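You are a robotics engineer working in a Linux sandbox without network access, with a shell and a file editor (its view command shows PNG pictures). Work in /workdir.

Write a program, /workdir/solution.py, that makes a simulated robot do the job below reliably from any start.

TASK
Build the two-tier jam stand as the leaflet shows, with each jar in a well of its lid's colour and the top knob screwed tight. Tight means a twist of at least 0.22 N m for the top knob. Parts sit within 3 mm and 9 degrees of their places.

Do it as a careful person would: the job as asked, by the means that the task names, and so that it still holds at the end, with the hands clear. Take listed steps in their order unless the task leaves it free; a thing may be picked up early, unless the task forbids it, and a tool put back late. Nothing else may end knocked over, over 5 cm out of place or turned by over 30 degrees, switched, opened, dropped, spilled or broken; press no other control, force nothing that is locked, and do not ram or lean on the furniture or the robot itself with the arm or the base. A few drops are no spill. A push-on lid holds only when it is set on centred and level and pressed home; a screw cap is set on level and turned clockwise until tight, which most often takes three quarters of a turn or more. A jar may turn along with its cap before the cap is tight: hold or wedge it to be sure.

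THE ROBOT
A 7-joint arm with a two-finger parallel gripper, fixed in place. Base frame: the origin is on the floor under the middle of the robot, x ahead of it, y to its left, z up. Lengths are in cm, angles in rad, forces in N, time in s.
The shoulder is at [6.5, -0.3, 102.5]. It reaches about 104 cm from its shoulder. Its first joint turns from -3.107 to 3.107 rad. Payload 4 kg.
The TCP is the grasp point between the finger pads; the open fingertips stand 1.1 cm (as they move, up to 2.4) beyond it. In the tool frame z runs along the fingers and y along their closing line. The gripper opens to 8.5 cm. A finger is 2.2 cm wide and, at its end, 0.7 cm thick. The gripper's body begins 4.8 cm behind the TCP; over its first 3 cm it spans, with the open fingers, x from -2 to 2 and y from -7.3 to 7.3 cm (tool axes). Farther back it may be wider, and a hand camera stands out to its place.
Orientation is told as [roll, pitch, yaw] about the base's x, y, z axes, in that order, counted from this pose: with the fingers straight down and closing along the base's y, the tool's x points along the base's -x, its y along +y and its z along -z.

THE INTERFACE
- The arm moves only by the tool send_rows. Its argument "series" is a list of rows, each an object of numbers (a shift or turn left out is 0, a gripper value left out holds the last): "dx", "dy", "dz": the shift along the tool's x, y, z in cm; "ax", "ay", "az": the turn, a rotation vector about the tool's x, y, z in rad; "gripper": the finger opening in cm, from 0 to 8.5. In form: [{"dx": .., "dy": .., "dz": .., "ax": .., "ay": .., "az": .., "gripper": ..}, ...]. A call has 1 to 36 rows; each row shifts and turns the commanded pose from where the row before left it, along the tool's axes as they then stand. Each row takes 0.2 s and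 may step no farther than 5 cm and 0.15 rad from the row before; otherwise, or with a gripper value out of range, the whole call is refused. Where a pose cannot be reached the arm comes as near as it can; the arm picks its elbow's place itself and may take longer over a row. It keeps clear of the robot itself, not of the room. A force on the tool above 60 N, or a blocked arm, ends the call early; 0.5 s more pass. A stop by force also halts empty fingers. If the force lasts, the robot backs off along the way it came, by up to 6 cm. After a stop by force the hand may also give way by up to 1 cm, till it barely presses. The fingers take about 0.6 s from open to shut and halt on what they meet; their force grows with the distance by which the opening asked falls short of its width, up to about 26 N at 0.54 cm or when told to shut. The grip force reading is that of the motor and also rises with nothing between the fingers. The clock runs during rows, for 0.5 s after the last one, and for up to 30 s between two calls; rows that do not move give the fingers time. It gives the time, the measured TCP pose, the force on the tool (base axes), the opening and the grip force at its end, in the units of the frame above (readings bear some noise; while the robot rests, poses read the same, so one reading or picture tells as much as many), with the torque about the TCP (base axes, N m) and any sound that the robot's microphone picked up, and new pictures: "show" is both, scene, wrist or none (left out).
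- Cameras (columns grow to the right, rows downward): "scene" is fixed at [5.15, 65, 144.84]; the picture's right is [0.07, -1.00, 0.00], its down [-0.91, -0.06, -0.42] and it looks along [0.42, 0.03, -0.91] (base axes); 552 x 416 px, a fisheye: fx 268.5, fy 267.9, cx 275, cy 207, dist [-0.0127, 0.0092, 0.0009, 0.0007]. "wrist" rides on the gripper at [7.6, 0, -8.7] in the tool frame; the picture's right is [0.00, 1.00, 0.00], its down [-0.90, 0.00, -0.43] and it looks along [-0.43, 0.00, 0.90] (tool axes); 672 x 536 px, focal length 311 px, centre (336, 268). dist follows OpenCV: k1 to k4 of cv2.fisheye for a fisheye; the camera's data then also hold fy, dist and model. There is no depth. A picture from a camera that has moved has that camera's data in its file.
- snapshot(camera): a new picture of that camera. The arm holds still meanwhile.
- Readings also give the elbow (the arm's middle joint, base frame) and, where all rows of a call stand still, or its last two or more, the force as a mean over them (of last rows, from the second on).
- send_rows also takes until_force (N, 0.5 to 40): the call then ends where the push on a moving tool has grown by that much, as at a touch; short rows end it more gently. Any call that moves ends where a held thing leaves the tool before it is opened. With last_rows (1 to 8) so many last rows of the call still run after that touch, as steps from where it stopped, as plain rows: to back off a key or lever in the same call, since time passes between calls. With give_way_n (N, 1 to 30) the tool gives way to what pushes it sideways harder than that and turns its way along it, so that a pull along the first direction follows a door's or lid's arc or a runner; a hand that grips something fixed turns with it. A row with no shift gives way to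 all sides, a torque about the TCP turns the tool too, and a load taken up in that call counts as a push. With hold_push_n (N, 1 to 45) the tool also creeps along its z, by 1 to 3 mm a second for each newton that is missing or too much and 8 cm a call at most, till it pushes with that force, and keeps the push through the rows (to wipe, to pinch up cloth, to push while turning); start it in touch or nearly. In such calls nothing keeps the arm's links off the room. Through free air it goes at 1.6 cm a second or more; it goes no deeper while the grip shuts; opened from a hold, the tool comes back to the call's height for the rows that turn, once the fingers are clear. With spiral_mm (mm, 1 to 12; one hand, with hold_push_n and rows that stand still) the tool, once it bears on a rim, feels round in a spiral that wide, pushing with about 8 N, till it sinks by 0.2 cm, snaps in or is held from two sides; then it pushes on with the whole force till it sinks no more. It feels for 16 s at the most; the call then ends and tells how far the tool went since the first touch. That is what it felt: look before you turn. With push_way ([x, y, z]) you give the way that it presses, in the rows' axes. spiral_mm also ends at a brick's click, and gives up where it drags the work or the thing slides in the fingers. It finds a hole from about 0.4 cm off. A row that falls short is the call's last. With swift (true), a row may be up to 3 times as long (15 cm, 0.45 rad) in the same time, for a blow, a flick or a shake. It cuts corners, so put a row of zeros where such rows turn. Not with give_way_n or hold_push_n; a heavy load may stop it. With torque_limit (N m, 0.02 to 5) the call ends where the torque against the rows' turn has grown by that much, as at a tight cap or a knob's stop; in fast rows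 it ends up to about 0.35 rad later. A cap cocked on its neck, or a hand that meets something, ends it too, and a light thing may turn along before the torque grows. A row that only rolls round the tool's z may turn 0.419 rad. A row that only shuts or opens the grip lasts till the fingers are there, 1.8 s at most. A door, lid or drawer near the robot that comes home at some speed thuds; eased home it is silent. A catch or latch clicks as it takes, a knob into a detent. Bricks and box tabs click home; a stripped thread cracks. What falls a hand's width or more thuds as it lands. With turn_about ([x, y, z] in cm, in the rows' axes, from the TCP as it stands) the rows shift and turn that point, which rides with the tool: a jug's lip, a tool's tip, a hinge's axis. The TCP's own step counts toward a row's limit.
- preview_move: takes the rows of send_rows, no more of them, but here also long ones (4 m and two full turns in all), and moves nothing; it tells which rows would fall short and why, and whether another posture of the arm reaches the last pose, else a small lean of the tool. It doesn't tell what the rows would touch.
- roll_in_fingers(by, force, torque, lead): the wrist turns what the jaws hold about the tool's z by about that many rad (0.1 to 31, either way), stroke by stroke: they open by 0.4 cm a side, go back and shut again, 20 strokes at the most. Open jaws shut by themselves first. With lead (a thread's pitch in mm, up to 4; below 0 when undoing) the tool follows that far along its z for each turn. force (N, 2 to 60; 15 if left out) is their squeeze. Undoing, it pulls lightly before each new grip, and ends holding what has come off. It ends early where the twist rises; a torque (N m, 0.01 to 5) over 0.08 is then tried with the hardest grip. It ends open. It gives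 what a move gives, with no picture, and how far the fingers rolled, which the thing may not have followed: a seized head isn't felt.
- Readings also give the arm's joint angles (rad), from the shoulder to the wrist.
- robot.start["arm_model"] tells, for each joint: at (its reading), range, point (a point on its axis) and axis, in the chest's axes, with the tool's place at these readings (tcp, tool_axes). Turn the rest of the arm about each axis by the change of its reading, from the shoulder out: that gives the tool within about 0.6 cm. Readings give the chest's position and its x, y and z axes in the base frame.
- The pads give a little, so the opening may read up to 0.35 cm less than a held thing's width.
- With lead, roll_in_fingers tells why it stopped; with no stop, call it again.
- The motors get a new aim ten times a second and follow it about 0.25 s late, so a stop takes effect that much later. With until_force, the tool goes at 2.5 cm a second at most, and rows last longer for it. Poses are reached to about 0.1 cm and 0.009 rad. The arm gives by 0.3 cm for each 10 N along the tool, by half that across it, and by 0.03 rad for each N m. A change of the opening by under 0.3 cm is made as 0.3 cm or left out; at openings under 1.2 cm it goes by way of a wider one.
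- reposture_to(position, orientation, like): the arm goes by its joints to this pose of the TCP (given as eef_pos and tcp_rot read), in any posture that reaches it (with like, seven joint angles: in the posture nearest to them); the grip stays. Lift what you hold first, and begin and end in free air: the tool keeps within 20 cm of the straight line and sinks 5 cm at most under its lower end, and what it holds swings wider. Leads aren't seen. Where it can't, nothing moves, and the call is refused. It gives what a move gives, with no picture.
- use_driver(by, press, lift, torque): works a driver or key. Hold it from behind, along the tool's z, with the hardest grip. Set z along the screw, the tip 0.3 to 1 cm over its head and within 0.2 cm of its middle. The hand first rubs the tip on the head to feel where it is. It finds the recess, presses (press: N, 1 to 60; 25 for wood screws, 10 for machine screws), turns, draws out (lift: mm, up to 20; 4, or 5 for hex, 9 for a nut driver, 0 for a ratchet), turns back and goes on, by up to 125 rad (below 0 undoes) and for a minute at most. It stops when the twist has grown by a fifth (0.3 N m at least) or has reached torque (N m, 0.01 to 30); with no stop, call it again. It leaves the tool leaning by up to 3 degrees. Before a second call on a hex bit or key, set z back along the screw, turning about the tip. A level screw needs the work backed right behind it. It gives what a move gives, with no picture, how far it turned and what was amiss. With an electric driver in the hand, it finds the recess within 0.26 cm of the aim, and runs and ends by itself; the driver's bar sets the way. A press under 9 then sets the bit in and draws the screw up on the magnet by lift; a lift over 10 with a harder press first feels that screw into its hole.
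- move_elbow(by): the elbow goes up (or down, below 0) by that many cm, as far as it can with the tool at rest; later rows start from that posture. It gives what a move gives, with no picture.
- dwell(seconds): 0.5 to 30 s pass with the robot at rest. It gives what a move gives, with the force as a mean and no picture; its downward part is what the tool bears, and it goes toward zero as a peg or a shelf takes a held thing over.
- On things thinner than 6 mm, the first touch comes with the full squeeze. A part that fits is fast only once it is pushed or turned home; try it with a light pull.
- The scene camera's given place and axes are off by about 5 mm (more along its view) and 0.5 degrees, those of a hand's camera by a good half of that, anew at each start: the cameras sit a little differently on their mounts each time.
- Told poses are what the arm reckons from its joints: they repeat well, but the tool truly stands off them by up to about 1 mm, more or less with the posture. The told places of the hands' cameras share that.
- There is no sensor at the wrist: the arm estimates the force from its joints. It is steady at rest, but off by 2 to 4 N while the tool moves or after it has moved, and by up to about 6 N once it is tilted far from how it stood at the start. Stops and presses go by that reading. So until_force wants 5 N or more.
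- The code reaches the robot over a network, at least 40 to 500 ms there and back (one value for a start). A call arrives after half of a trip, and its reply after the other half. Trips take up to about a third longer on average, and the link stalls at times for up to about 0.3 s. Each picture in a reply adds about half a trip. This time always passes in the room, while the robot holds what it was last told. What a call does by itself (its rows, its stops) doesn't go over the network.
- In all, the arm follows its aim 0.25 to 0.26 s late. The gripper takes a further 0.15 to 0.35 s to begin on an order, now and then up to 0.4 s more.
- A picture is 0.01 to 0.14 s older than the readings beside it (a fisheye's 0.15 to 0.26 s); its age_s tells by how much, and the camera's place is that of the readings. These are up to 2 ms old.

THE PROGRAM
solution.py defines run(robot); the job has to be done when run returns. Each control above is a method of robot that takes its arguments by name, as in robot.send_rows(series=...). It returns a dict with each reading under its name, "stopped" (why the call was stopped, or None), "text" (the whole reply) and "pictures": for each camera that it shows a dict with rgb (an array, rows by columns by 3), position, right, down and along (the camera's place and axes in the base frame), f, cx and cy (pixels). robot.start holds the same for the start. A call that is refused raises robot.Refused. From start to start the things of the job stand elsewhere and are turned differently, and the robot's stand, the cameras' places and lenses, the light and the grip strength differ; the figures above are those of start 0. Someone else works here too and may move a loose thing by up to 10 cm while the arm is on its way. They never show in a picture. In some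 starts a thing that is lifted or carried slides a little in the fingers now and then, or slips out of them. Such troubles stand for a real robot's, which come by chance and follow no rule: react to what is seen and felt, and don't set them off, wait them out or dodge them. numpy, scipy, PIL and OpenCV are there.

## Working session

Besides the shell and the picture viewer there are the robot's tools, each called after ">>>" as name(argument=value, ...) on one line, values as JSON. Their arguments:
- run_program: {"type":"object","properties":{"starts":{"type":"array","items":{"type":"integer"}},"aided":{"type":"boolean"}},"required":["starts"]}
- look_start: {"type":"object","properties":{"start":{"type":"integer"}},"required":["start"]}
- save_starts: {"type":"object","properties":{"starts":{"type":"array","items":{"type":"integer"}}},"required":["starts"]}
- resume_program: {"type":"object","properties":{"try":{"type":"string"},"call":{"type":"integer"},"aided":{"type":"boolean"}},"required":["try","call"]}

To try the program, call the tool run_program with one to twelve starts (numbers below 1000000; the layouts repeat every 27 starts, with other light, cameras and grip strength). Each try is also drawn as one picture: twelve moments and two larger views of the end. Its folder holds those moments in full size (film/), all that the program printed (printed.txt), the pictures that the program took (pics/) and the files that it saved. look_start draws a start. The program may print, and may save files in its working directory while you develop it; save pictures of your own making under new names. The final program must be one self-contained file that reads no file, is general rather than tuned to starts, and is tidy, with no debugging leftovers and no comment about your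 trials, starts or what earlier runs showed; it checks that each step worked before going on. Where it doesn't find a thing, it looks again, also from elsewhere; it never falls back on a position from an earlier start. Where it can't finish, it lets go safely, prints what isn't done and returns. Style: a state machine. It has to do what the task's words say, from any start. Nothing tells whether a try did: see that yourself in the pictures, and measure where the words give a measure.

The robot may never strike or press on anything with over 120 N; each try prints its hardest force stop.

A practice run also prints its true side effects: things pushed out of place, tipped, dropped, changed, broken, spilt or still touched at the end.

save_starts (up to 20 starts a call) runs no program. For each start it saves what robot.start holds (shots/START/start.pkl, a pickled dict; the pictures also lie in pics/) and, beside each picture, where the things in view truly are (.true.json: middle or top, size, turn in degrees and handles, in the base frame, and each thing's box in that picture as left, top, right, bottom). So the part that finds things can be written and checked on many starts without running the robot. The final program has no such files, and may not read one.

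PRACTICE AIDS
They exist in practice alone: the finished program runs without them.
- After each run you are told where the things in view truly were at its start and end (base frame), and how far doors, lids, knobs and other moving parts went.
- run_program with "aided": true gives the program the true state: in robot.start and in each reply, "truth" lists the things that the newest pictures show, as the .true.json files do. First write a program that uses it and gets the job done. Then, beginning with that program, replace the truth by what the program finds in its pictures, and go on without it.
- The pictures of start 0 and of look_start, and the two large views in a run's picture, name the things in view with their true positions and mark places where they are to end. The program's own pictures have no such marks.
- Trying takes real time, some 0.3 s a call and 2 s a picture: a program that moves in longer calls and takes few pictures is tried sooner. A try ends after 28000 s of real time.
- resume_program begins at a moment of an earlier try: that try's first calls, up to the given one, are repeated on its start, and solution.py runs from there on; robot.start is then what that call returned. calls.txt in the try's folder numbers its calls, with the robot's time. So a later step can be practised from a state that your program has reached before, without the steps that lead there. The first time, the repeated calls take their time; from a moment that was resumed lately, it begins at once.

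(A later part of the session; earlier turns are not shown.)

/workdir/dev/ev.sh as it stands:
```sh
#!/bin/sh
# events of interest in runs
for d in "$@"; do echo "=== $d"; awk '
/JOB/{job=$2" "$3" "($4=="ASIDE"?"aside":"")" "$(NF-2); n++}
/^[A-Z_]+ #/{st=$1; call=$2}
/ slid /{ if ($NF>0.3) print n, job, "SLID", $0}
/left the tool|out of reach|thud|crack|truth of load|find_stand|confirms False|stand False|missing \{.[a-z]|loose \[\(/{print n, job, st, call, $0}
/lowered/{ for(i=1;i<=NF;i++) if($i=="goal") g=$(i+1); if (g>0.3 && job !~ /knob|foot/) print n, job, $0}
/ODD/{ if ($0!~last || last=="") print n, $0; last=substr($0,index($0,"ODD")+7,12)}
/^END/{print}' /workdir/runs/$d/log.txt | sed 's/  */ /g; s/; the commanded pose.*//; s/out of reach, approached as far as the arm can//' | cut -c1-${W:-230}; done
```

```bash
cd /workdir; dev/ev.sh 025_start3 025_start4 025_start5 025_start6; sed -n '/^THREAD/,$p' runs/025_start6/log.txt | grep -v "^CHOOSE\|pic " | cut -c1-250
```

```text
=== 025_start3
3 black sleeve t0.93 CARRY #80 #81 send_rows t226.0 pos[24.99, 48.12, 82.09] F[-1.3, -0.1, -0.2] M[0.07, -0.33, -0.11] w0.0 q[0.7, 1.0, -0.1, 1.4, -0.8, 1.3, 2.5] stopped in row 7: the held thing left the tool
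3 black sleeve t0.93 CARRY #80 truth of load err[0.83, -6.78, 4.86] tilt 76/0.3 load at [24.0, 48.5, 79.5]
3 pic 24 ODD [('black sleeve', [21.6, 55.2, 75.2], 90)]
4 black sleeve aside t0.45 lowered err[0.05, -0.0, 0.25] tilt 95/90.1 above goal 0.32 [0.1, 0.1, 4.7]
15 red jar t0.00 INSPECT #347 jars [0.88, 0.8, 0.8, 0.9, 0.92, 0.82, 0.77, 0.8] loose [('top knob', [54.51, 34.46, 75.63], 0.29), ('top knob', [32.37, 32.89, 77.6], 0.28), ('top knob', [62.04, 37.31, 75.63], 0.26), ('top knob', [6
END real 3698 cpu 158 {'survey': 1, 'choose': 40, 'study': 2, 'approach': 24, 'grasp': 24, 'carry': 23, 'align': 22, 'lower': 23, 'release': 22, 'check': 22, 'recover': 1, 'search': 1, 'inspect': 3, 'thread': 1, 'tighten': 11}
=== 025_start4
12 orange jar t0.45 CARRY #262 #263 send_rows t673.4 pos[79.17, 18.26, 81.97] F[-0.6, -1.2, -1.1] M[0.33, -0.46, 0.08] w0.0 q[0.2, 1.0, -0.1, 1.1, -0.1, 0.6, 0.4] stopped in row 6: the held thing left the tool
12 orange jar t0.45 CARRY #262 truth of load err[-0.22, 0.3, 4.04] tilt 0/0.2 load at [79.6, 18.5, 78.0]
14 red jar t0.00 INSPECT #318 jars [0.86, 0.81, 0.82, 0.9, 0.9, 0.78, 0.79, 0.81] loose [('top knob', [11.79, 43.12, 77.6], 0.29), ('top knob', [11.71, 43.14, 75.63], 0.34), ('top knob', [58.87, 39.09, 75.63], 0.27), ('top knob', 
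23 top knob t0.00 SLID load n/a True sup 0.82 cov 0.61 slid 0.53
END real 3275 cpu 143 {'survey': 1, 'choose': 39, 'study': 2, 'approach': 23, 'grasp': 23, 'carry': 23, 'align': 22, 'lower': 23, 'release': 21, 'check': 21, 'recover': 1, 'search': 1, 'inspect': 3, 'thread': 1, 'tighten': 11}
=== 025_start5
8 red jar t0.15 SLID load err[0.01, -0.02, -0.01] tilt 2/2.4 True sup 0.91 cov 0.63 slid 0.88
12 red jar t0.00 INSPECT #275 jars [0.89, 0.83, 0.82, 0.91, 0.92, 0.81, 0.82, 0.82] loose [('top knob', [78.79, 14.03, 75.63], 0.31), ('top knob', [78.35, 14.89, 75.63], 0.23), ('top knob', [77.63, 21.07, 75.63], 0.28), ('top knob
14 small tier t0.60 CARRY #316 #317 send_rows t822.5 pos[81.26, 15.58, 87.08] F[0.4, -0.5, -1.7] M[0.37, 0.19, -0.04] w0.0 q[0.0, 1.0, -0.1, 1.1, -0.5, 0.7, 1.0] stopped in row 7: the held thing left the tool
14 small tier t0.60 CARRY #316 truth of load err[-0.16, 0.05, 9.03] tilt 0/0.1 dyaw 0.1 load at [81.7, 16.0, 83.0]
END real 3251 cpu 132 {'survey': 1, 'choose': 37, 'study': 1, 'approach': 22, 'grasp': 22, 'carry': 21, 'align': 21, 'lower': 21, 'release': 20, 'check': 20, 'inspect': 3, 'recover': 1, 'search': 1, 'thread': 1, 'tighten': 11}
=== 025_start6
13 red jar t0.60 INSPECT #286 jars [0.91, 0.82, 0.8, 0.83, 0.88, 0.79, 0.81, 0.83] loose [('top knob', [16.37, 62.43, 75.63], 0.35), ('top knob', [71.87, 28.1, 75.63], 0.29), ('top knob', [72.19, 25.18, 75.63], 0.28), ('top knob',
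19 purple jar t0.75 INSPECT #420 jars [1.0, 0.6, 1.0, 0.82, 0.75, 0.7, 0.67, 0.81, 0.9, 0.87, 0.86, 0.88] loose [('top knob', [29.22, 33.87, 75.63], 0.35), ('top knob', [27.23, 33.26, 77.6], 0.33), ('top knob', [25.24, 31.15, 75.6
END real 3172 cpu 152 {'survey': 1, 'choose': 39, 'study': 1, 'approach': 22, 'grasp': 21, 'carry': 21, 'align': 21, 'lower': 21, 'release': 20, 'check': 20, 'search': 1, 'inspect': 3, 'thread': 1, 'tighten': 12}
THREAD #484 t1157.1 pose[52.72, 31.5, 97.43, 0.59, 0.01] q[0.6, 0.7, 0.1, 1.2, -0.1, 1.3, 0.0]
    #486 send_rows t1161.7 pos[52.72, 31.53, 97.42] F[-0.5, -3.5, 2.3] M[0.7, 0.09, -0.05] w3.32 q[0.7, 0.7, 0.3, 1.2, -0.2, 1.3, -0.8] stopped in row 8: the force on the tool changed by as much as was asked; the commanded pose now lies on the row's 
TIGHTEN #486 t1161.7 pose[52.72, 31.53, 97.42, -0.31, 0.0] q[0.7, 0.7, 0.3, 1.2, -0.2, 1.3, -0.8]
    #490 roll_in_fingers t1181.6 pos[52.74, 31.6, 96.6] F[1.6, -1.5, 2.4] M[0.18, 0.35, -0.01] w5.04 q[0.8, 0.7, 0.4, 1.2, -0.2, 1.3, -1.8] None [] fingers rolled: 3.997 | strokes: 2
    knob z 93.94 sup 0.60
TIGHTEN #491 t1182.4 pose[52.74, 31.6, 96.6, -1.41, 0.0] q[0.8, 0.7, 0.4, 1.2, -0.2, 1.3, -1.8]
    #495 roll_in_fingers t1205.0 pos[52.75, 31.52, 97.49] F[1.1, -0.7, 2.5] M[0.12, 0.29, -0.08] w5.08 q[0.8, 0.7, 0.4, 1.2, -0.2, 1.4, -1.8] None [] fingers rolled: 3.997 | strokes: 2
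    knob z 93.80 sup 0.58
TIGHTEN #496 t1205.7 pose[52.75, 31.52, 97.49, -1.41, 0.0] q[0.8, 0.7, 0.4, 1.2, -0.2, 1.4, -1.8]
    #500 roll_in_fingers t1228.0 pos[52.76, 31.48, 97.38] F[0.6, -1.1, 1.7] M[0.11, 0.08, -0.06] w5.08 q[0.8, 0.7, 0.4, 1.2, -0.2, 1.4, -1.8] None [] fingers rolled: 3.997 | strokes: 2
    knob z 93.77 sup 0.61
TIGHTEN #501 t1228.8 pose[52.76, 31.48, 97.38, -1.41, -0.0] q[0.8, 0.7, 0.4, 1.2, -0.2, 1.4, -1.8]
    #505 roll_in_fingers t1251.4 pos[52.74, 31.55, 97.27] F[0.6, -4.1, 1.6] M[0.56, 0.22, -0.1] w5.04 q[0.8, 0.7, 0.3, 1.2, -0.2, 1.4, -1.8] None [] fingers rolled: 3.997 | strokes: 2
    knob z 93.61 sup 0.56
TIGHTEN #506 t1252.1 pose[52.74, 31.55, 97.27, -1.41, 0.0] q[0.8, 0.7, 0.3, 1.2, -0.2, 1.4, -1.8]
    #510 roll_in_fingers t1274.7 pos[52.75, 31.46, 97.2] F[1.3, -0.4, 2.8] M[0.14, 0.3, -0.09] w5.04 q[0.8, 0.7, 0.3, 1.2, -0.2, 1.4, -1.9] None [] fingers rolled: 3.997 | strokes: 2
    knob z 93.60 sup 0.57
TIGHTEN #511 t1275.5 pose[52.75, 31.46, 97.2, -1.41, 0.0] q[0.8, 0.7, 0.3, 1.2, -0.2, 1.4, -1.9]
    #515 roll_in_fingers t1297.8 pos[52.73, 31.65, 97.2] F[1.9, -2.0, 2.3] M[0.02, 0.36, 0.13] w5.08 q[0.8, 0.7, 0.3, 1.2, -0.2, 1.3, -1.9] None [] fingers rolled: 3.997 | strokes: 2
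    knob z 93.49 sup 0.64
TIGHTEN #516 t1298.5 pose[52.73, 31.65, 97.2, -1.41, 0.0] q[0.8, 0.7, 0.3, 1.2, -0.2, 1.3, -1.9]
    #520 roll_in_fingers t1320.8 pos[52.73, 31.54, 97.11] F[0.7, -2.5, 0.0] M[0.35, 0.19, 0.04] w5.08 q[0.8, 0.7, 0.3, 1.2, -0.2, 1.3, -1.9] None [] fingers rolled: 3.997 | strokes: 2
    knob z 93.43 sup 0.61
TIGHTEN #521 t1321.6 pose[52.73, 31.54, 97.11, -1.41, 0.0] q[0.8, 0.7, 0.3, 1.2, -0.2, 1.3, -1.9]
    #525 roll_in_fingers t1343.8 pos[52.75, 31.49, 96.96] F[-0.1, -2.5, 0.8] M[0.39, 0.01, -0.14] w5.08 q[0.8, 0.7, 0.3, 1.2, -0.2, 1.3, -1.9] None [] fingers rolled: 3.997 | strokes: 2
    knob z 93.35 sup 0.62
TIGHTEN #526 t1344.6 pose[52.75, 31.49, 96.96, -1.41, -0.0] q[0.8, 0.7, 0.3, 1.2, -0.2, 1.3, -1.9]
    #530 roll_in_fingers t1367.2 pos[52.73, 31.59, 96.92] F[0.3, -3.8, 1.7] M[0.52, 0.06, 0.06] w5.08 q[0.8, 0.7, 0.3, 1.2, -0.2, 1.3, -1.9] None [] fingers rolled: 3.997 | strokes: 2
    knob z 93.25 sup 0.61
TIGHTEN #531 t1367.9 pose[52.73, 31.59, 96.92, -1.41, -0.0] q[0.8, 0.7, 0.3, 1.2, -0.2, 1.3, -1.9]
    #535 roll_in_fingers t1390.5 pos[52.66, 31.57, 96.83] F[0.4, -0.9, 0.0] M[0.08, 0.37, -0.14] w4.96 q[0.8, 0.7, 0.3, 1.2, -0.2, 1.3, -1.9] None [] fingers rolled: 3.997 | strokes: 2
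    knob z 93.23 sup 0.61
TIGHTEN #536 t1391.3 pose[52.66, 31.57, 96.83, -1.41, -0.0] q[0.8, 0.7, 0.3, 1.2, -0.2, 1.3, -1.9]
    #540 roll_in_fingers t1415.6 pos[52.74, 31.53, 96.82] F[1.0, -1.6, 1.1] M[0.18, 0.26, -0.07] w5.04 q[0.3, 0.7, -0.6, 1.1, 0.4, 1.4, 1.6] the twist at the wrist rose to the torque asked for [] fingers rolled: 0.017 | strokes: 2 | s
    knob z 93.13 sup 0.43
TIGHTEN #541 t1416.3 pose[52.74, 31.53, 96.82, 2.45, 0.0] q[0.3, 0.7, -0.6, 1.1, 0.4, 1.4, 1.6]
    #544 roll_in_fingers t1431.0 pos[52.8, 31.46, 96.72] F[2.5, -3.0, 1.2] M[0.24, 0.36, -0.1] w5.04 q[0.3, 0.7, -0.6, 1.1, 0.4, 1.4, 1.6] the twist at the wrist rose to the torque asked for [] fingers rolled: 0.017 | strokes: 2 | s
    knob z 93.14 sup 0.48
INSPECT #545 t1431.7 pose[52.8, 31.46, 96.72, 2.42, -0.0] q[0.3, 0.7, -0.6, 1.1, 0.4, 1.4, 1.6]
    tier err[-0.0, -0.08, -0.0] tilt 0/0.2 dyaw -0.5 sup 0.70 cov 0.51
    stand True small tier sup 0.70 cov 0.51 err[-0.0, -0.08, -0.0] tilt 0/0.2 dyaw -0.5
    tier err[0.03, -0.1, -0.0] tilt 0/0.3 dyaw -0.5 sup 0.63 cov 0.56
    stand True small tier sup 0.63 cov 0.56 err[0.03, -0.1, -0.0] tilt 0/0.3 dyaw -0.5
    tier err[0.05, -0.09, 0.01] tilt 0/0.1 dyaw -0.5 sup 0.68 cov 0.52
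    stand True small tier sup 0.68 cov 0.52 err[0.05, -0.09, 0.01] tilt 0/0.1 dyaw -0.5
    jars [1.0, 1.0, 1.0, 0.77, 0.74, 0.61, 1.0, 0.77, 0.89, 0.89, 0.87, 0.86] loose []
END real 3172 cpu 152 {'survey': 1, 'choose': 39, 'study': 1, 'approach': 22, 'grasp': 21, 'carry': 21, 'align': 21, 'lower': 21, 'release': 20, 'check': 20, 'search': 1, 'inspect': 3, 'thread': 1, 'tighten': 12}
```

View /workdir/runs/025_start6/film.png

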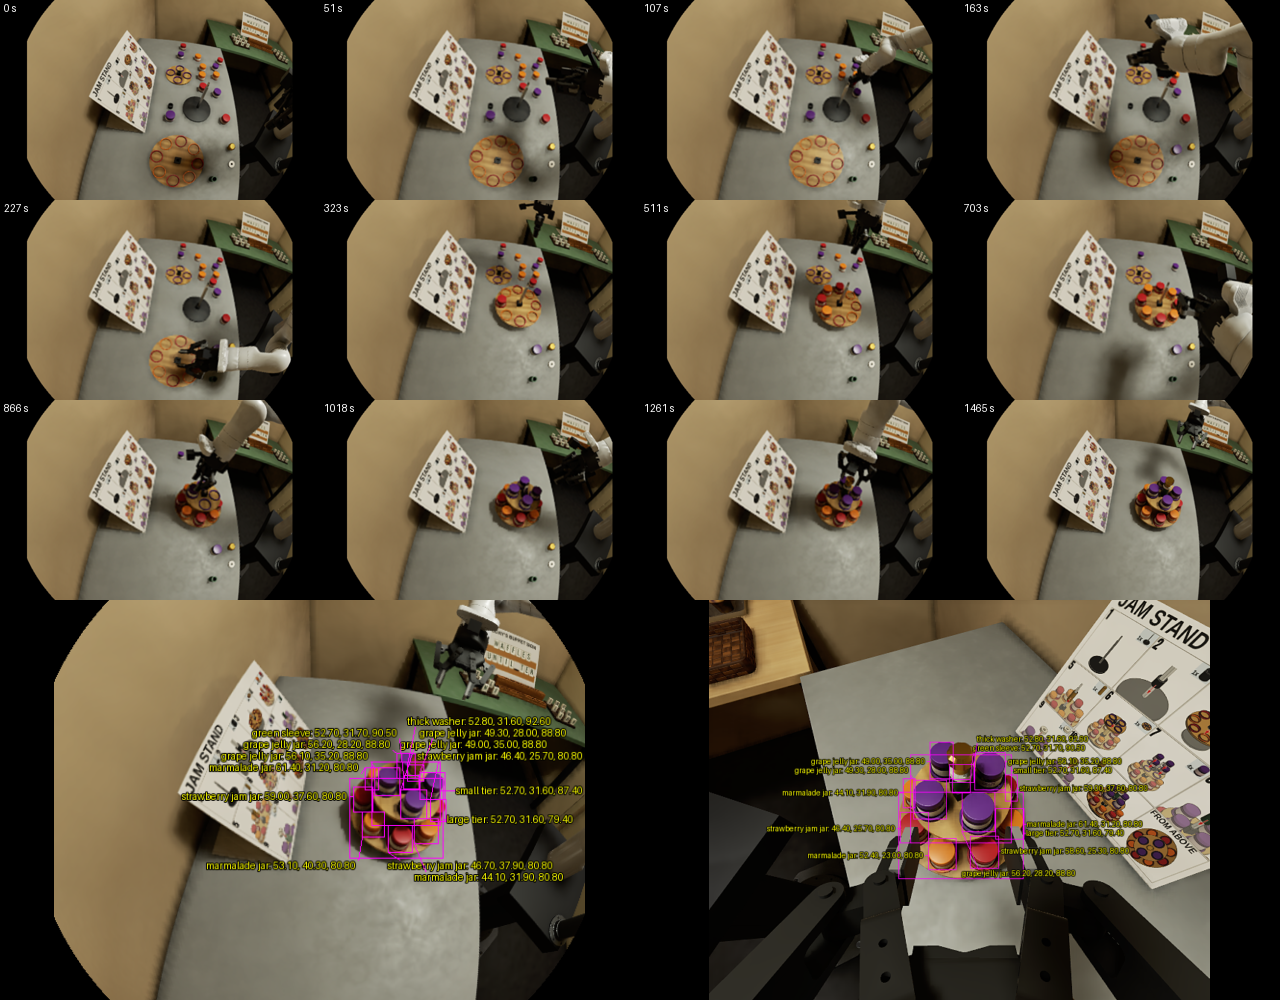

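```bash
cd /workdir && for s in 3 4 5; do echo == $s; sed -n '/^THREAD/,$p' runs/025_start$s/log.txt | grep "roll_in\|knob z" | sed 's/ q\[[^]]*\]//; s/roll_in_fingers//; s/the twist at the wrist rose to the torque asked for/TW/' | cut -c1-170 | tail -8; done; ls runs/019_start3 runs/021_start5 runs/022_start5; for r in 019_start3 020_start5 021_start5 022_start5; do echo == $r; grep "roll_in" runs/$r/log.txt | sed 's/ q\[[^]]*\]//; s/roll_in_fingers//; s/the twist at the wrist rose to the torque asked for/TW/' | cut -c1-170 | tail -7; cat runs/$r/printed.txt | cut -c1-200 | tail -12; done
```

```text
== 3
    #583  t1699.4 pos[32.9, 55.97, 96.96] F[0.8, 0.6, -2.2] M[-0.03, -0.06, -0.03] w5.03 None [] fingers rolled: 3.997 | strokes: 2
    knob z 93.35 sup 0.64
    #588  t1723.9 pos[32.91, 55.97, 96.92] F[-0.2, 1.6, -1.2] M[-0.15, -0.27, -0.04] w5.03 None [] fingers rolled: 3.997 | strokes: 2
    knob z 93.22 sup 0.67
    #593  t1753.2 pos[32.88, 55.92, 96.88] F[-0.1, 1.3, -0.7] M[-0.13, -0.04, -0.13] w5.03 TW [] fingers rolled: 1.239 | strokes: 3 | s
    knob z 93.15 sup 0.63
    #597  t1772.6 pos[32.95, 55.99, 96.74] F[-0.7, 1.5, -1.4] M[-0.05, -0.19, -0.16] w5.03 TW [] fingers rolled: 0.0 | strokes: 2 | sto
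    knob z 93.14 sup 0.54
== 4
    #565  t1493.5 pos[37.06, 53.33, 96.91] F[-0.3, -1.4, 0.3] M[0.2, -0.14, 0.08] w5.05 None [] fingers rolled: 3.997 | strokes: 2
    knob z 93.26 sup 0.64
    #570  t1517.0 pos[37.09, 53.33, 96.82] F[-0.5, -2.4, -0.1] M[0.36, -0.06, 0.13] w5.02 None [] fingers rolled: 3.997 | strokes: 2
    knob z 93.19 sup 0.69
    #575  t1545.4 pos[37.1, 53.3, 96.76] F[0.4, -2.3, 0.4] M[0.29, 0.03, -0.01] w4.9 TW [] fingers rolled: 1.239 | strokes: 3 | s
    knob z 93.16 sup 0.60
    #579  t1564.6 pos[37.12, 53.28, 96.75] F[0.5, -0.5, -0.9] M[0.17, 0.06, 0.04] w5.02 TW [] fingers rolled: 0.017 | strokes: 2 | s
    knob z 93.16 sup 0.64
== 5
    #536  t1465.0 pos[50.96, 30.59, 96.93] F[0.0, 0.6, -0.3] M[-0.2, 0.01, 0.13] w5.03 None [] fingers rolled: 3.997 | strokes: 2
    knob z 93.25 sup 0.63
    #541  t1489.0 pos[50.96, 30.57, 96.85] F[-0.5, 0.3, 0.1] M[-0.17, 0.08, 0.07] w5.03 None [] fingers rolled: 3.997 | strokes: 2
    knob z 93.15 sup 0.56
    #546  t1518.3 pos[50.91, 30.51, 96.78] F[0.0, 0.6, 0.7] M[-0.12, 0.01, 0.1] w5.0 TW [] fingers rolled: 1.239 | strokes: 3 | s
    knob z 93.14 sup 0.72
    #550  t1538.0 pos[50.97, 30.55, 96.78] F[0.0, 1.2, 0.7] M[-0.16, 0.02, 0.08] w5.0 TW [] fingers rolled: 0.017 | strokes: 2 | s
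    knob z 93.10 sup 0.67
runs/019_start3:
calls.txt
film
film.png
log.txt
pics
printed.txt
solution.py

runs/021_start5:
calls.txt
film
film.png
log.txt
pics
printed.txt
solution.py

runs/022_start5:
calls.txt
film
film.png
log.txt
pics
printed.txt
solution.py
== 019_start3
   0.5 None (True, np.float64(0.05)) [0.2, 1.2, -0.4] 3.33
   back (True, np.float64(-0.04))
   back (True, np.float64(0.7))
   back (False, np.float64(0.67))
2.5 State.CARRY [33.48, 56.1, 100.08] (False, np.float64(0.73))
   0.5 None (False, np.float64(0.81)) [0.0, 1.0, -0.3] 3.4
   1.0 None (False, np.float64(0.76)) [0.3, 1.1, -1.6] 3.4
   1.5 None (False, np.float64(0.83)) [-0.2, 1.5, -0.2] 3.4
   back (False, np.float64(0.82))
-1.0 State.TIGHTEN [32.06, 55.86, 98.48] (False, np.float64(0.81))
   0.5 None (True, np.float64(0.06)) [-3.2, 2.2, -1.3] 3.37
   back (False, np.float64(0.79))
== 020_start5
    #481  t1302.8 pos[50.97, 30.66, 97.02] F[0.0, 0.0, 0.5] M[-0.16, 0.17, 0.05] w5.03 None [] 0]] | fingers rolled: 1.501 | strokes: 2
    #482  t1318.0 pos[50.97, 30.59, 97.04] F[-1.2, 0.8, 0.0] M[-0.18, -0.04, 0.06] w4.96 None [] 0]] | fingers rolled: 1.501 | strokes: 2
    #483  t1332.8 pos[50.91, 30.59, 97.02] F[-0.7, 0.6, -0.4] M[-0.08, -0.02, 0.21] w5.03 None [] 0]] | fingers rolled: 1.501 | strokes: 2
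start 1279.2 [50.97, 30.52, 97.18] [0.004, 0.01, 0.859] [-1.2, 0.9, -0.2] [-0.14, -0.09, 0.11] 4.96 [0.88, 0.65, 0.53, 1.24, -0.32, 1.34, -2.64] ]
centred 1280.4 [50.95, 30.5, 97.06] [0.01, 0.009, 0.858] [-1.3, 0.5, -0.2] [-0.15, -0.14, 0.12] 4.96 [0.87, 0.65, 0.53, 1.25, -0.32, 1.34, -2.64] ]
roll 1302.8 [50.97, 30.66, 97.02] [0.002, -0.009, 1.455] [0.0, 0.0, 0.5] [-0.16, 0.17, 0.05] 5.03 [0.8, 0.62, 0.38, 1.26, -0.24, 1.3, -2.11] fingers rolled: 1.501|strokes: 2
roll 1318.0 [50.97, 30.59, 97.04] [-0.002, -0.012, 0.998] [-1.2, 0.8, 0.0] [-0.18, -0.04, 0.06] 4.96 [0.86, 0.63, 0.49, 1.27, -0.3, 1.3, -2.52] fingers rolled: 1.501|strokes: 2
roll 1332.8 [50.91, 30.59, 97.02] [0.002, -0.011, 0.545] [-0.7, 0.6, -0.4] [-0.08, -0.02, 0.21] 5.03 [0.92, 0.65, 0.6, 1.28, -0.36, 1.31, -2.93] fingers rolled: 1.501|strokes: 2
== 021_start5
    #482  t1303.3 pos[50.96, 30.56, 96.89] F[-0.5, 0.7, -0.3] M[-0.19, 0.06, 0.1] w4.91 None [] 0]] | fingers rolled: 3.997 | strokes: 2
    #485  t1325.3 pos[50.96, 30.59, 96.83] F[-0.2, -0.1, -0.3] M[0.07, 0.01, 0.16] w5.0 None [] 0]] | fingers rolled: 3.997 | strokes: 2
    #488  t1353.8 pos[50.99, 30.54, 96.95] F[-0.7, 0.4, -0.4] M[0.02, -0.11, 0.11] w5.03 TW [] 0]] | fingers rolled: 1.658 | strokes: 3 | stopped: the twist at the wrist 
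    #490  t1370.1 pos[51.02, 30.53, 96.94] F[-0.6, 0.9, -0.2] M[-0.21, 0.02, 0.11] w5.03 TW [] 0]] | fingers rolled: 0.0 | strokes: 2 | stopped: the twist at the wrist ro
centred 1292.7 [51.0, 30.58, 96.97] [0.005, 0.002, -0.55] [-1.0, -0.3, 0.4] [0.06, -0.09, 0.18] 4.96 [0.27, 0.7, -0.63, 1.23, 0.4, 1.33, 1.71] ]
roll 1303.3 [50.96, 30.56, 96.89] [0.004, 0.0, 1.735] [-0.5, 0.7, -0.3] [-0.19, 0.06, 0.1] 4.91 [0.77, 0.62, 0.32, 1.25, -0.2, 1.3, -1.86] fingers rolled: 3.997|strokes: 2
centred 1314.8 [50.95, 30.51, 96.88] [0.0, -0.004, -0.546] [0.0, 0.6, -0.6] [-0.11, 0.06, 0.0] 4.91 [0.27, 0.7, -0.63, 1.23, 0.4, 1.33, 1.71] ]
roll 1325.3 [50.96, 30.59, 96.83] [0.0, 0.0, 1.74] [-0.2, -0.1, -0.3] [0.07, 0.01, 0.16] 5.0 [0.77, 0.62, 0.32, 1.26, -0.2, 1.29, -1.85] fingers rolled: 3.997|strokes: 2
centred 1336.8 [51.04, 30.53, 96.94] [0.0, 0.002, -0.552] [0.5, -1.3, -0.4] [0.13, 0.18, 0.11] 5.0 [0.27, 0.7, -0.63, 1.23, 0.39, 1.34, 1.71] ]
roll 1353.8 [50.99, 30.54, 96.95] [-0.002, 0.005, -1.642] [-0.7, 0.4, -0.4] [0.02, -0.11, 0.11] 5.03 [0.4, 0.65, -0.36, 1.24, 0.22, 1.3, 0.75] fingers rolled: 1.658|strokes: 3|stopped: the twist at th
centred 1357.6 [50.98, 30.51, 96.94] [0.0, 0.0, -0.547] [-1.0, -0.2, -0.6] [-0.02, -0.06, 0.17] 5.03 [0.27, 0.7, -0.62, 1.23, 0.39, 1.33, 1.72] ]
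roll 1370.1 [51.02, 30.53, 96.94] [0.0, 0.0, -0.552] [-0.6, 0.9, -0.2] [-0.21, 0.02, 0.11] 5.03 [0.28, 0.7, -0.62, 1.23, 0.39, 1.34, 1.71] fingers rolled: 0.0|strokes: 2|stopped: the twist at the wris
== 022_start5
    #493  t1376.1 pos[51.0, 30.52, 96.93] F[-0.6, 0.5, 0.0] M[-0.17, -0.06, 0.14] w5.03 TW [] 0]] | fingers rolled: 0.035 | strokes: 2 | stopped: the twist at the wrist r
    #498  t1397.7 pos[50.95, 30.54, 96.98] F[0.1, 1.8, -0.6] M[-0.24, 0.21, 0.02] w5.08 TW [] 0]] | fingers rolled: 0.035 | strokes: 2 | stopped: the twist at the wrist r
    #503  t1419.1 pos[50.95, 30.57, 96.97] F[-0.4, 0.4, -0.3] M[-0.16, -0.04, 0.07] w5.03 TW [] 0]] | fingers rolled: 0.035 | strokes: 2 | stopped: the twist at the wrist
    #508  t1440.8 pos[51.0, 30.53, 96.99] F[-0.5, 0.3, -0.6] M[-0.18, 0.0, 0.01] w5.03 TW [] 0]] | fingers rolled: 0.035 | strokes: 2 | stopped: the twist at the wrist ro
    #513  t1461.9 pos[50.95, 30.53, 96.9] F[-0.5, -0.3, -0.5] M[-0.13, -0.06, -0.06] w5.03 TW [] 0]] | fingers rolled: 0.017 | strokes: 2 | stopped: the twist at the wris
    #518  t1482.9 pos[50.99, 30.55, 96.9] F[-0.5, -0.5, -0.5] M[-0.15, -0.02, 0.09] w5.03 TW [] 0]] | fingers rolled: 0.017 | strokes: 2 | stopped: the twist at the wrist
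    #523  t1503.9 pos[51.02, 30.54, 96.89] F[0.0, 0.5, -0.4] M[-0.2, 0.02, 0.04] w5.03 TW [] 0]] | fingers rolled: 0.017 | strokes: 2 | stopped: the twist at the wrist ro
0.1 1303.3 1.735 [-0.19, 0.06, 0.1] fingers rolled: 3.997|strokes: 2 
0.1 1325.3 1.74 [0.07, 0.01, 0.16] fingers rolled: 3.997|strokes: 2 
0.1 1352.5 -2.087 [-0.07, -0.06, 0.04] fingers rolled: 1.239|strokes: 3|stopped: the twist at the wrist rose  [('large', 79.4, -54.0), ('small', 87.4, -50.0), ('thick', 92.6, -32.0)]
0.1 1376.1 -0.607 [-0.17, -0.06, 0.14] fingers rolled: 0.035|strokes: 2|stopped: the twist at the wrist rose  [('large', 79.4, -54.0), ('small', 87.4, -50.0), ('thick', 92.6, -32.0)]
0.16 1397.7 -0.625 [-0.24, 0.21, 0.02] fingers rolled: 0.035|strokes: 2|stopped: the twist at the wrist rose  [('large', 79.4, -54.0), ('small', 87.4, -50.0), ('thick', 92.6, -32.0)]
0.24 1419.1 -0.731 [-0.16, -0.04, 0.07] fingers rolled: 0.035|strokes: 2|stopped: the twist at the wrist rose  [('large', 79.4, -54.0), ('small', 87.4, -50.0), ('thick', 92.6, -32.0)]
0.32 1440.8 -0.712 [-0.18, 0.0, 0.01] fingers rolled: 0.035|strokes: 2|stopped: the twist at the wrist rose  [('large', 79.4, -54.0), ('small', 87.4, -50.0), ('thick', 92.6, -32.0)]
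0.32 1461.9 -0.56 [-0.13, -0.06, -0.06] fingers rolled: 0.017|strokes: 2|stopped: the twist at the wrist rose  [('large', 79.4, -54.0), ('small', 87.4, -50.0), ('thick', 92.6, -32.0)]
0.42 1482.9 -0.684 [-0.15, -0.02, 0.09] fingers rolled: 0.017|strokes: 2|stopped: the twist at the wrist rose  [('large', 79.4, -54.0), ('small', 87.4, -50.0), ('thick', 92.6, -32.0)]
0.55 1503.9 -0.672 [-0.2, 0.02, 0.04] fingers rolled: 0.017|strokes: 2|stopped: the twist at the wrist rose  [('large', 79.4, -54.0), ('small', 87.4, -50.0), ('thick', 92.6, -32.0)]
```

```bash
cd /workdir && grep -h "top knob" runs/025_start*/log.txt | grep JOB | cut -c1-150; grep -h -A3 "JOB" runs/025_start*/log.txt >/dev/null; for s in 3 4 5 6; do grep "^    thing" runs/025_start$s/log.txt | awk '{printf "%s ",$NF}'; echo; done; grep -n -B14 -A22 "^SEARCH" runs/025_start6/log.txt | cut -c1-200; sed -n '/^RECOVER/,+60p' runs/025_start3/log.txt | cut -c1-200
```

```text
  JOB top knob  from[-2.3, 63.8, 74.0] lean 0.0>0.0 score 0.68 to[32.9, 55.9, 93.0] grip h0.00 t0.00 cpu 3.4
  JOB top knob  from[26.3, 38.5, 74.0] lean 0.0>0.0 score 0.64 to[37.1, 53.3, 93.0] grip h0.52 t0.00 cpu 0.2
  JOB top knob  from[27.2, 33.0, 74.0] lean 0.0>0.0 score 0.70 to[50.9, 30.6, 93.0] grip h0.00 t0.00 cpu 0.2
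  JOB top knob  from[27.4, 33.3, 74.0] lean 0.0>0.0 score 0.73 to[52.7, 31.5, 93.0] grip h0.00 t0.00 cpu 0.1
0.76 0.54 0.83 0.44 0.89 0.84 0.70 0.84 0.79 0.77 0.88 0.81 0.78 0.79 0.79 0.54 0.75 0.81 0.84 0.82 0.83 0.74 0.92 0.71 
0.84 0.55 0.86 0.64 0.56 0.84 0.84 0.80 0.85 0.86 0.79 0.82 0.81 0.86 0.92 0.73 0.84 0.84 0.80 0.85 0.59 0.91 0.61 
0.85 0.87 0.77 0.73 0.86 0.84 0.80 0.87 0.88 0.81 0.80 0.89 0.85 0.76 0.75 0.85 0.86 0.81 0.85 0.66 0.93 0.68 
0.82 0.80 0.76 0.69 0.83 0.84 0.80 0.00 0.87 0.87 0.80 0.80 0.87 0.75 0.75 0.83 0.83 0.83 0.80 0.61 0.85 0.63 
201-RELEASE #165 t405.5 pose[52.4, 40.22, 82.22, 0.19, 0.13] q[0.7, 0.9, -0.1, 1.3, 0.2, 0.9, -0.7]
202-CHECK #167 t408.2 pose[52.41, 40.21, 86.53, 0.19, 0.13] q[0.7, 0.8, -0.1, 1.2, 0.2, 1.0, -0.7]
203-  pic 42
204-    confirms True orange jar err[-0.18, -0.24, 0.07] tilt 2/1.3 sup 0.33 cov 1.00
205-CHOOSE #168 t409.0 pose[52.41, 40.21, 86.53, 0.19, 0.13] q[0.7, 0.8, -0.1, 1.2, 0.2, 1.0, -0.7]
206-  JOB red jar  from[58.0, 11.9, 74.0] lean 0.0>0.0 score 0.86 to[59.0, 25.4, 78.6] grip h-0.26 t0.15 cpu 0.3
207-APPROACH #168 t409.0 pose[52.41, 40.21, 86.53, 0.19, 0.13] q[0.7, 0.8, -0.1, 1.2, 0.2, 1.0, -0.7]
208-  pic 43
209-    tier err[0.06, -0.12, -0.0] tilt 2/1.7 dyaw -0.0 sup 0.72 cov 0.63
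210-    stand True large tier sup 0.72 cov 0.63 err[0.06, -0.12, -0.0] tilt 2/1.7 dyaw -0.0
211-  pic 44
212-    stand None large tier sup 0.37 cov 0.11 err[0.06, -0.12, -0.0] tilt 2/1.7 dyaw -0.0
213-    thing err[3.04, 7.23, 0.0] tilt 0/0.0 score 0.00
214-CHOOSE #174 t424.0 pose[58.1, 12.03, 83.35, -0.04, 0.15] q[0.2, 0.7, -0.0, 1.7, 0.1, 0.7, -0.3]
215:SEARCH #174 t424.0 pose[58.1, 12.03, 83.35, -0.04, 0.15] q[0.2, 0.7, -0.0, 1.7, 0.1, 0.7, -0.3]
216-  pic 45
217-    tier err[-0.03, -0.06, 0.0] tilt 2/1.8 dyaw -0.2 sup 0.78 cov 0.33
218-    stand True large tier sup 0.78 cov 0.33 err[-0.03, -0.06, 0.0] tilt 2/1.8 dyaw -0.2
219-  pic 46
220-  pic 47
221-    missing {} FALLEN []
222-CHOOSE #182 t460.9 pose[47.48, -7.0, 87.0, 1.0, 0.75] q[-0.7, 0.6, -0.0, 2.0, -1.0, 0.9, 2.5]
223-  JOB red jar  from[55.1, 4.7, 74.0] lean 0.0>0.0 score 0.85 to[58.8, 25.3, 78.7] grip h-0.00 t0.15 cpu 0.3
224-APPROACH #182 t460.9 pose[47.48, -7.0, 87.0, 1.0, 0.75] q[-0.7, 0.6, -0.0, 2.0, -1.0, 0.9, 2.5]
225-  pic 48
226-    tier err[0.02, -0.09, -0.0] tilt 2/1.4 dyaw 0.1 sup 0.74 cov 0.78
227-    stand True large tier sup 0.74 cov 0.78 err[0.02, -0.09, -0.0] tilt 2/1.4 dyaw 0.1
228-  pic 49
229-    stand None large tier sup 0.12 cov 0.04 err[0.02, -0.09, -0.0] tilt 2/1.4 dyaw 0.1
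230-    thing err[-0.06, -0.12, 0.0] tilt 0/0.0 score 0.87
231-GRASP #188 t480.4 pose[55.15, 4.7, 83.35, 0.09, 0.15] q[0.1, 0.6, 0.0, 1.8, -0.0, 0.6, 0.0]
232-    width 4.12
233-    gripped err[-0.02, -0.1, 0.04] tilt 0/0.1 24.4
234-CARRY #193 t489.6 pose[55.01, 4.65, 78.78, 0.09, 0.15] q[0.1, 0.7, 0.0, 1.8, -0.0, 0.5, 0.0]
235-    carried err[-0.0, -0.11, -0.05] tilt 2/1.6 4.12 [3.3, -0.4, 1.4]
236-ALIGN #194 t495.3 pose[58.83, 25.34, 85.96, 0.71, 0.12] q[0.3, 0.7, -0.2, 1.4, 0.1, 0.9, 0.2]
237-  pic 50
RECOVER #81 t226.0 pose[24.99, 48.12, 82.09, 2.75, 0.93] q[0.7, 1.0, -0.1, 1.4, -0.8, 1.3, 2.5]
SEARCH #84 t232.3 pose[25.0, 48.11, 105.99, 2.75, 0.93] q[0.7, 0.7, -0.1, 1.2, -0.8, 1.7, 2.1]
  pic 24 ODD [('black sleeve', [21.6, 55.2, 75.2], 90)]
    stand True foot sup 0.76 cov 1.00 err[0.1, -0.07, 0.0] tilt 0/0.0 dyaw -2.5
  pic 25 ODD [('black sleeve', [21.6, 55.2, 75.2], 90)]
    stand True foot sup 0.72 cov 1.00 err[0.1, -0.07, 0.0] tilt 0/0.0 dyaw -2.5
  pic 26 ODD [('black sleeve', [21.6, 55.2, 75.2], 90)]
  pic 27 ODD [('black sleeve', [21.6, 55.2, 75.2], 90)]
    missing {} FALLEN [('black sleeve', [21.7, 55.2, 75.2], 90, 0.76)]
CHOOSE #99 t304.9 pose[29.79, 43.8, 87.0, 2.19, 0.75] q[0.6, 0.7, -0.1, 1.8, -1.0, 0.9, 2.3]
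  JOB black sleeve ASIDE from[21.4, 54.2, 75.2] lean 1.6>1.6 score 0.76 to[10.8, 56.6, 75.2] grip h-0.05 t0.45 cpu 0.8
APPROACH #99 t304.9 pose[29.79, 43.8, 87.0, 2.19, 0.75] q[0.6, 0.7, -0.1, 1.8, -1.0, 0.9, 2.3]
  pic 28 ODD [('black sleeve', [21.6, 55.2, 75.2], 90)]
    stand True foot sup 0.73 cov 1.00 err[0.1, -0.07, 0.0] tilt 0/0.0 dyaw -2.5
  pic 29 ODD [('black sleeve', [21.6, 55.2, 75.2], 90)]
    stand True foot sup 0.59 cov 0.57 err[0.1, -0.07, 0.0] tilt 0/0.0 dyaw -2.5
    thing err[0.07, -0.06, 0.03] tilt 90/90.0 score 0.44
GRASP #105 t326.4 pose[21.68, 55.32, 83.39, 1.27, 0.45] q[1.3, 0.6, 0.0, 1.9, 0.0, 0.2, -0.1]
    width 2.48
    gripped err[0.06, -0.12, 0.07] tilt 90/90.0 34.1
CARRY #110 t337.9 pose[21.71, 55.26, 77.75, 1.27, 0.45] q[1.3, 0.8, 0.0, 1.9, 0.0, 0.0, -0.1]
    carried err[0.09, 0.05, 0.28] tilt 96/89.9 2.48 [0.1, 1.9, -0.9]
ALIGN #112 t349.3 pose[9.85, 55.88, 78.46, 3.8, 0.46] q[1.0, 1.3, -1.1, 0.9, 0.6, 1.6, 2.1]
  pic 30 ODD [('black sleeve', [9.9, 55.9, 76.6], 96)]
    load err[0.05, 0.04, 0.32] tilt 96/89.7 False sup 0.72 cov 0.43 slid 0.07
LOWER #114 t351.8 pose[9.92, 55.92, 78.47, 3.8, 0.45] q[1.0, 1.3, -1.1, 0.9, 0.6, 1.5, 2.1]
    lowered err[0.05, -0.0, 0.25] tilt 95/90.1 above goal 0.32 [0.1, 0.1, 4.7]
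RELEASE #115 t353.8 pose[9.92, 55.92, 76.86, 3.8, 0.45] q[1.0, 1.3, -1.0, 0.9, 0.6, 1.5, 2.1]
CHECK #117 t357.2 pose[9.94, 55.91, 80.04, 3.8, 0.45] q[1.0, 1.3, -1.1, 0.9, 0.6, 1.6, 2.1]
  pic 31 ODD [('black sleeve', [10.0, 56.0, 75.2], 90)]
CHOOSE #118 t358.2 pose[9.94, 55.91, 80.04, 3.8, 0.45] q[1.0, 1.3, -1.1, 0.9, 0.6, 1.6, 2.1]
  JOB black sleeve ASIDE from[10.8, 56.6, 75.2] lean 1.6>0.0 score 0.77 to[10.0, 56.0, 74.0] grip h-0.85 t1.05 cpu 0.2
APPROACH #118 t358.2 pose[9.94, 55.91, 80.04, 3.8, 0.45] q[1.0, 1.3, -1.1, 0.9, 0.6, 1.6, 2.1]
  pic 32 ODD [('black sleeve', [10.0, 56.0, 75.2], 90)]
    stand True foot sup 0.66 cov 0.92 err[0.1, -0.07, 0.0] tilt 0/0.0 dyaw -2.5
  pic 33 ODD [('black sleeve', [10.0, 56.0, 75.2], 90)]
    stand True foot sup 0.88 cov 0.65 err[0.1, -0.07, 0.0] tilt 0/0.0 dyaw -2.5
    thing err[-0.03, -0.14, 0.03] tilt 90/90.0 score 0.89
GRASP #124 t386.3 pose[8.54, 54.74, 82.92, 0.67, 1.05] q[1.5, 1.2, -0.9, 1.9, -1.2, -1.7, 0.5]
    width 2.48
    gripped err[-0.02, -0.04, -0.01] tilt 90/90.3 33.0
CARRY #129 t399.3 pose[8.54, 54.74, 79.79, 0.66, 1.05] q[1.5, 1.2, -0.8, 1.9, -1.2, -1.7, 0.4]
    carried err[0.05, 0.01, 0.08] tilt 180/0.3 2.48 [1.0, 1.5, -1.8]
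ALIGN #130 t407.0 pose[11.04, 56.5, 80.29, 0.45, -0.53] q[0.9, 1.5, -1.5, 0.9, -2.2, -1.7, 1.8]
  pic 34 ODD [('black sleeve', [10.0, 56.0, 78.4], 180)]
    load err[0.06, -0.02, 0.04] tilt 180/0.2 False sup 0.89 cov 0.68 slid 0.04
LOWER #132 t409.9 pose[11.02, 56.52, 80.33, 0.45, -0.52] q[0.9, 1.5, -1.5, 0.9, -2.2, -1.7, 1.8]
    lowered err[0.01, -0.08, 0.11] tilt 179/0.4 above goal 0.11 [0.3, 3.1, 2.3]
RELEASE #133 t412.5 pose[11.02, 56.52, 76.87, 0.45, -0.53] q[0.9, 1.5, -1.4, 0.9, -2.2, -1.6, 1.8]
CHECK #135 t415.5 pose[11.03, 56.51, 80.37, 0.45, -0.53] q[0.9, 1.5, -1.5, 0.9, -2.2, -1.7, 1.8]
  pic 35
CHOOSE #136 t416.5 pose[11.03, 56.51, 80.37, 0.45, -0.53] q[0.9, 1.5, -1.5, 0.9, -2.2, -1.7, 1.8]
  JOB black sleeve  from[10.0, 56.0, 74.0] lean 0.0>0.0 score 0.91 to[32.9, 55.9, 76.0] grip h-1.07 t0.93 cpu 1.9
APPROACH #136 t416.5 pose[11.03, 56.51, 80.37, 0.45, -0.53] q[0.9, 1.5, -1.5, 0.9, -2.2, -1.7, 1.8]
  pic 36
    stand True foot sup 0.67 cov 1.00 n/a
  pic 37
    stand True foot sup 0.86 cov 0.60 n/a
    thing n/a score 0.84
GRASP #142 t453.9 pose[8.99, 55.51, 83.3, 0.45, 0.93] q[1.5, 1.1, -0.8, 1.7, 1.6, 1.6, -2.6]
    width 2.48
```

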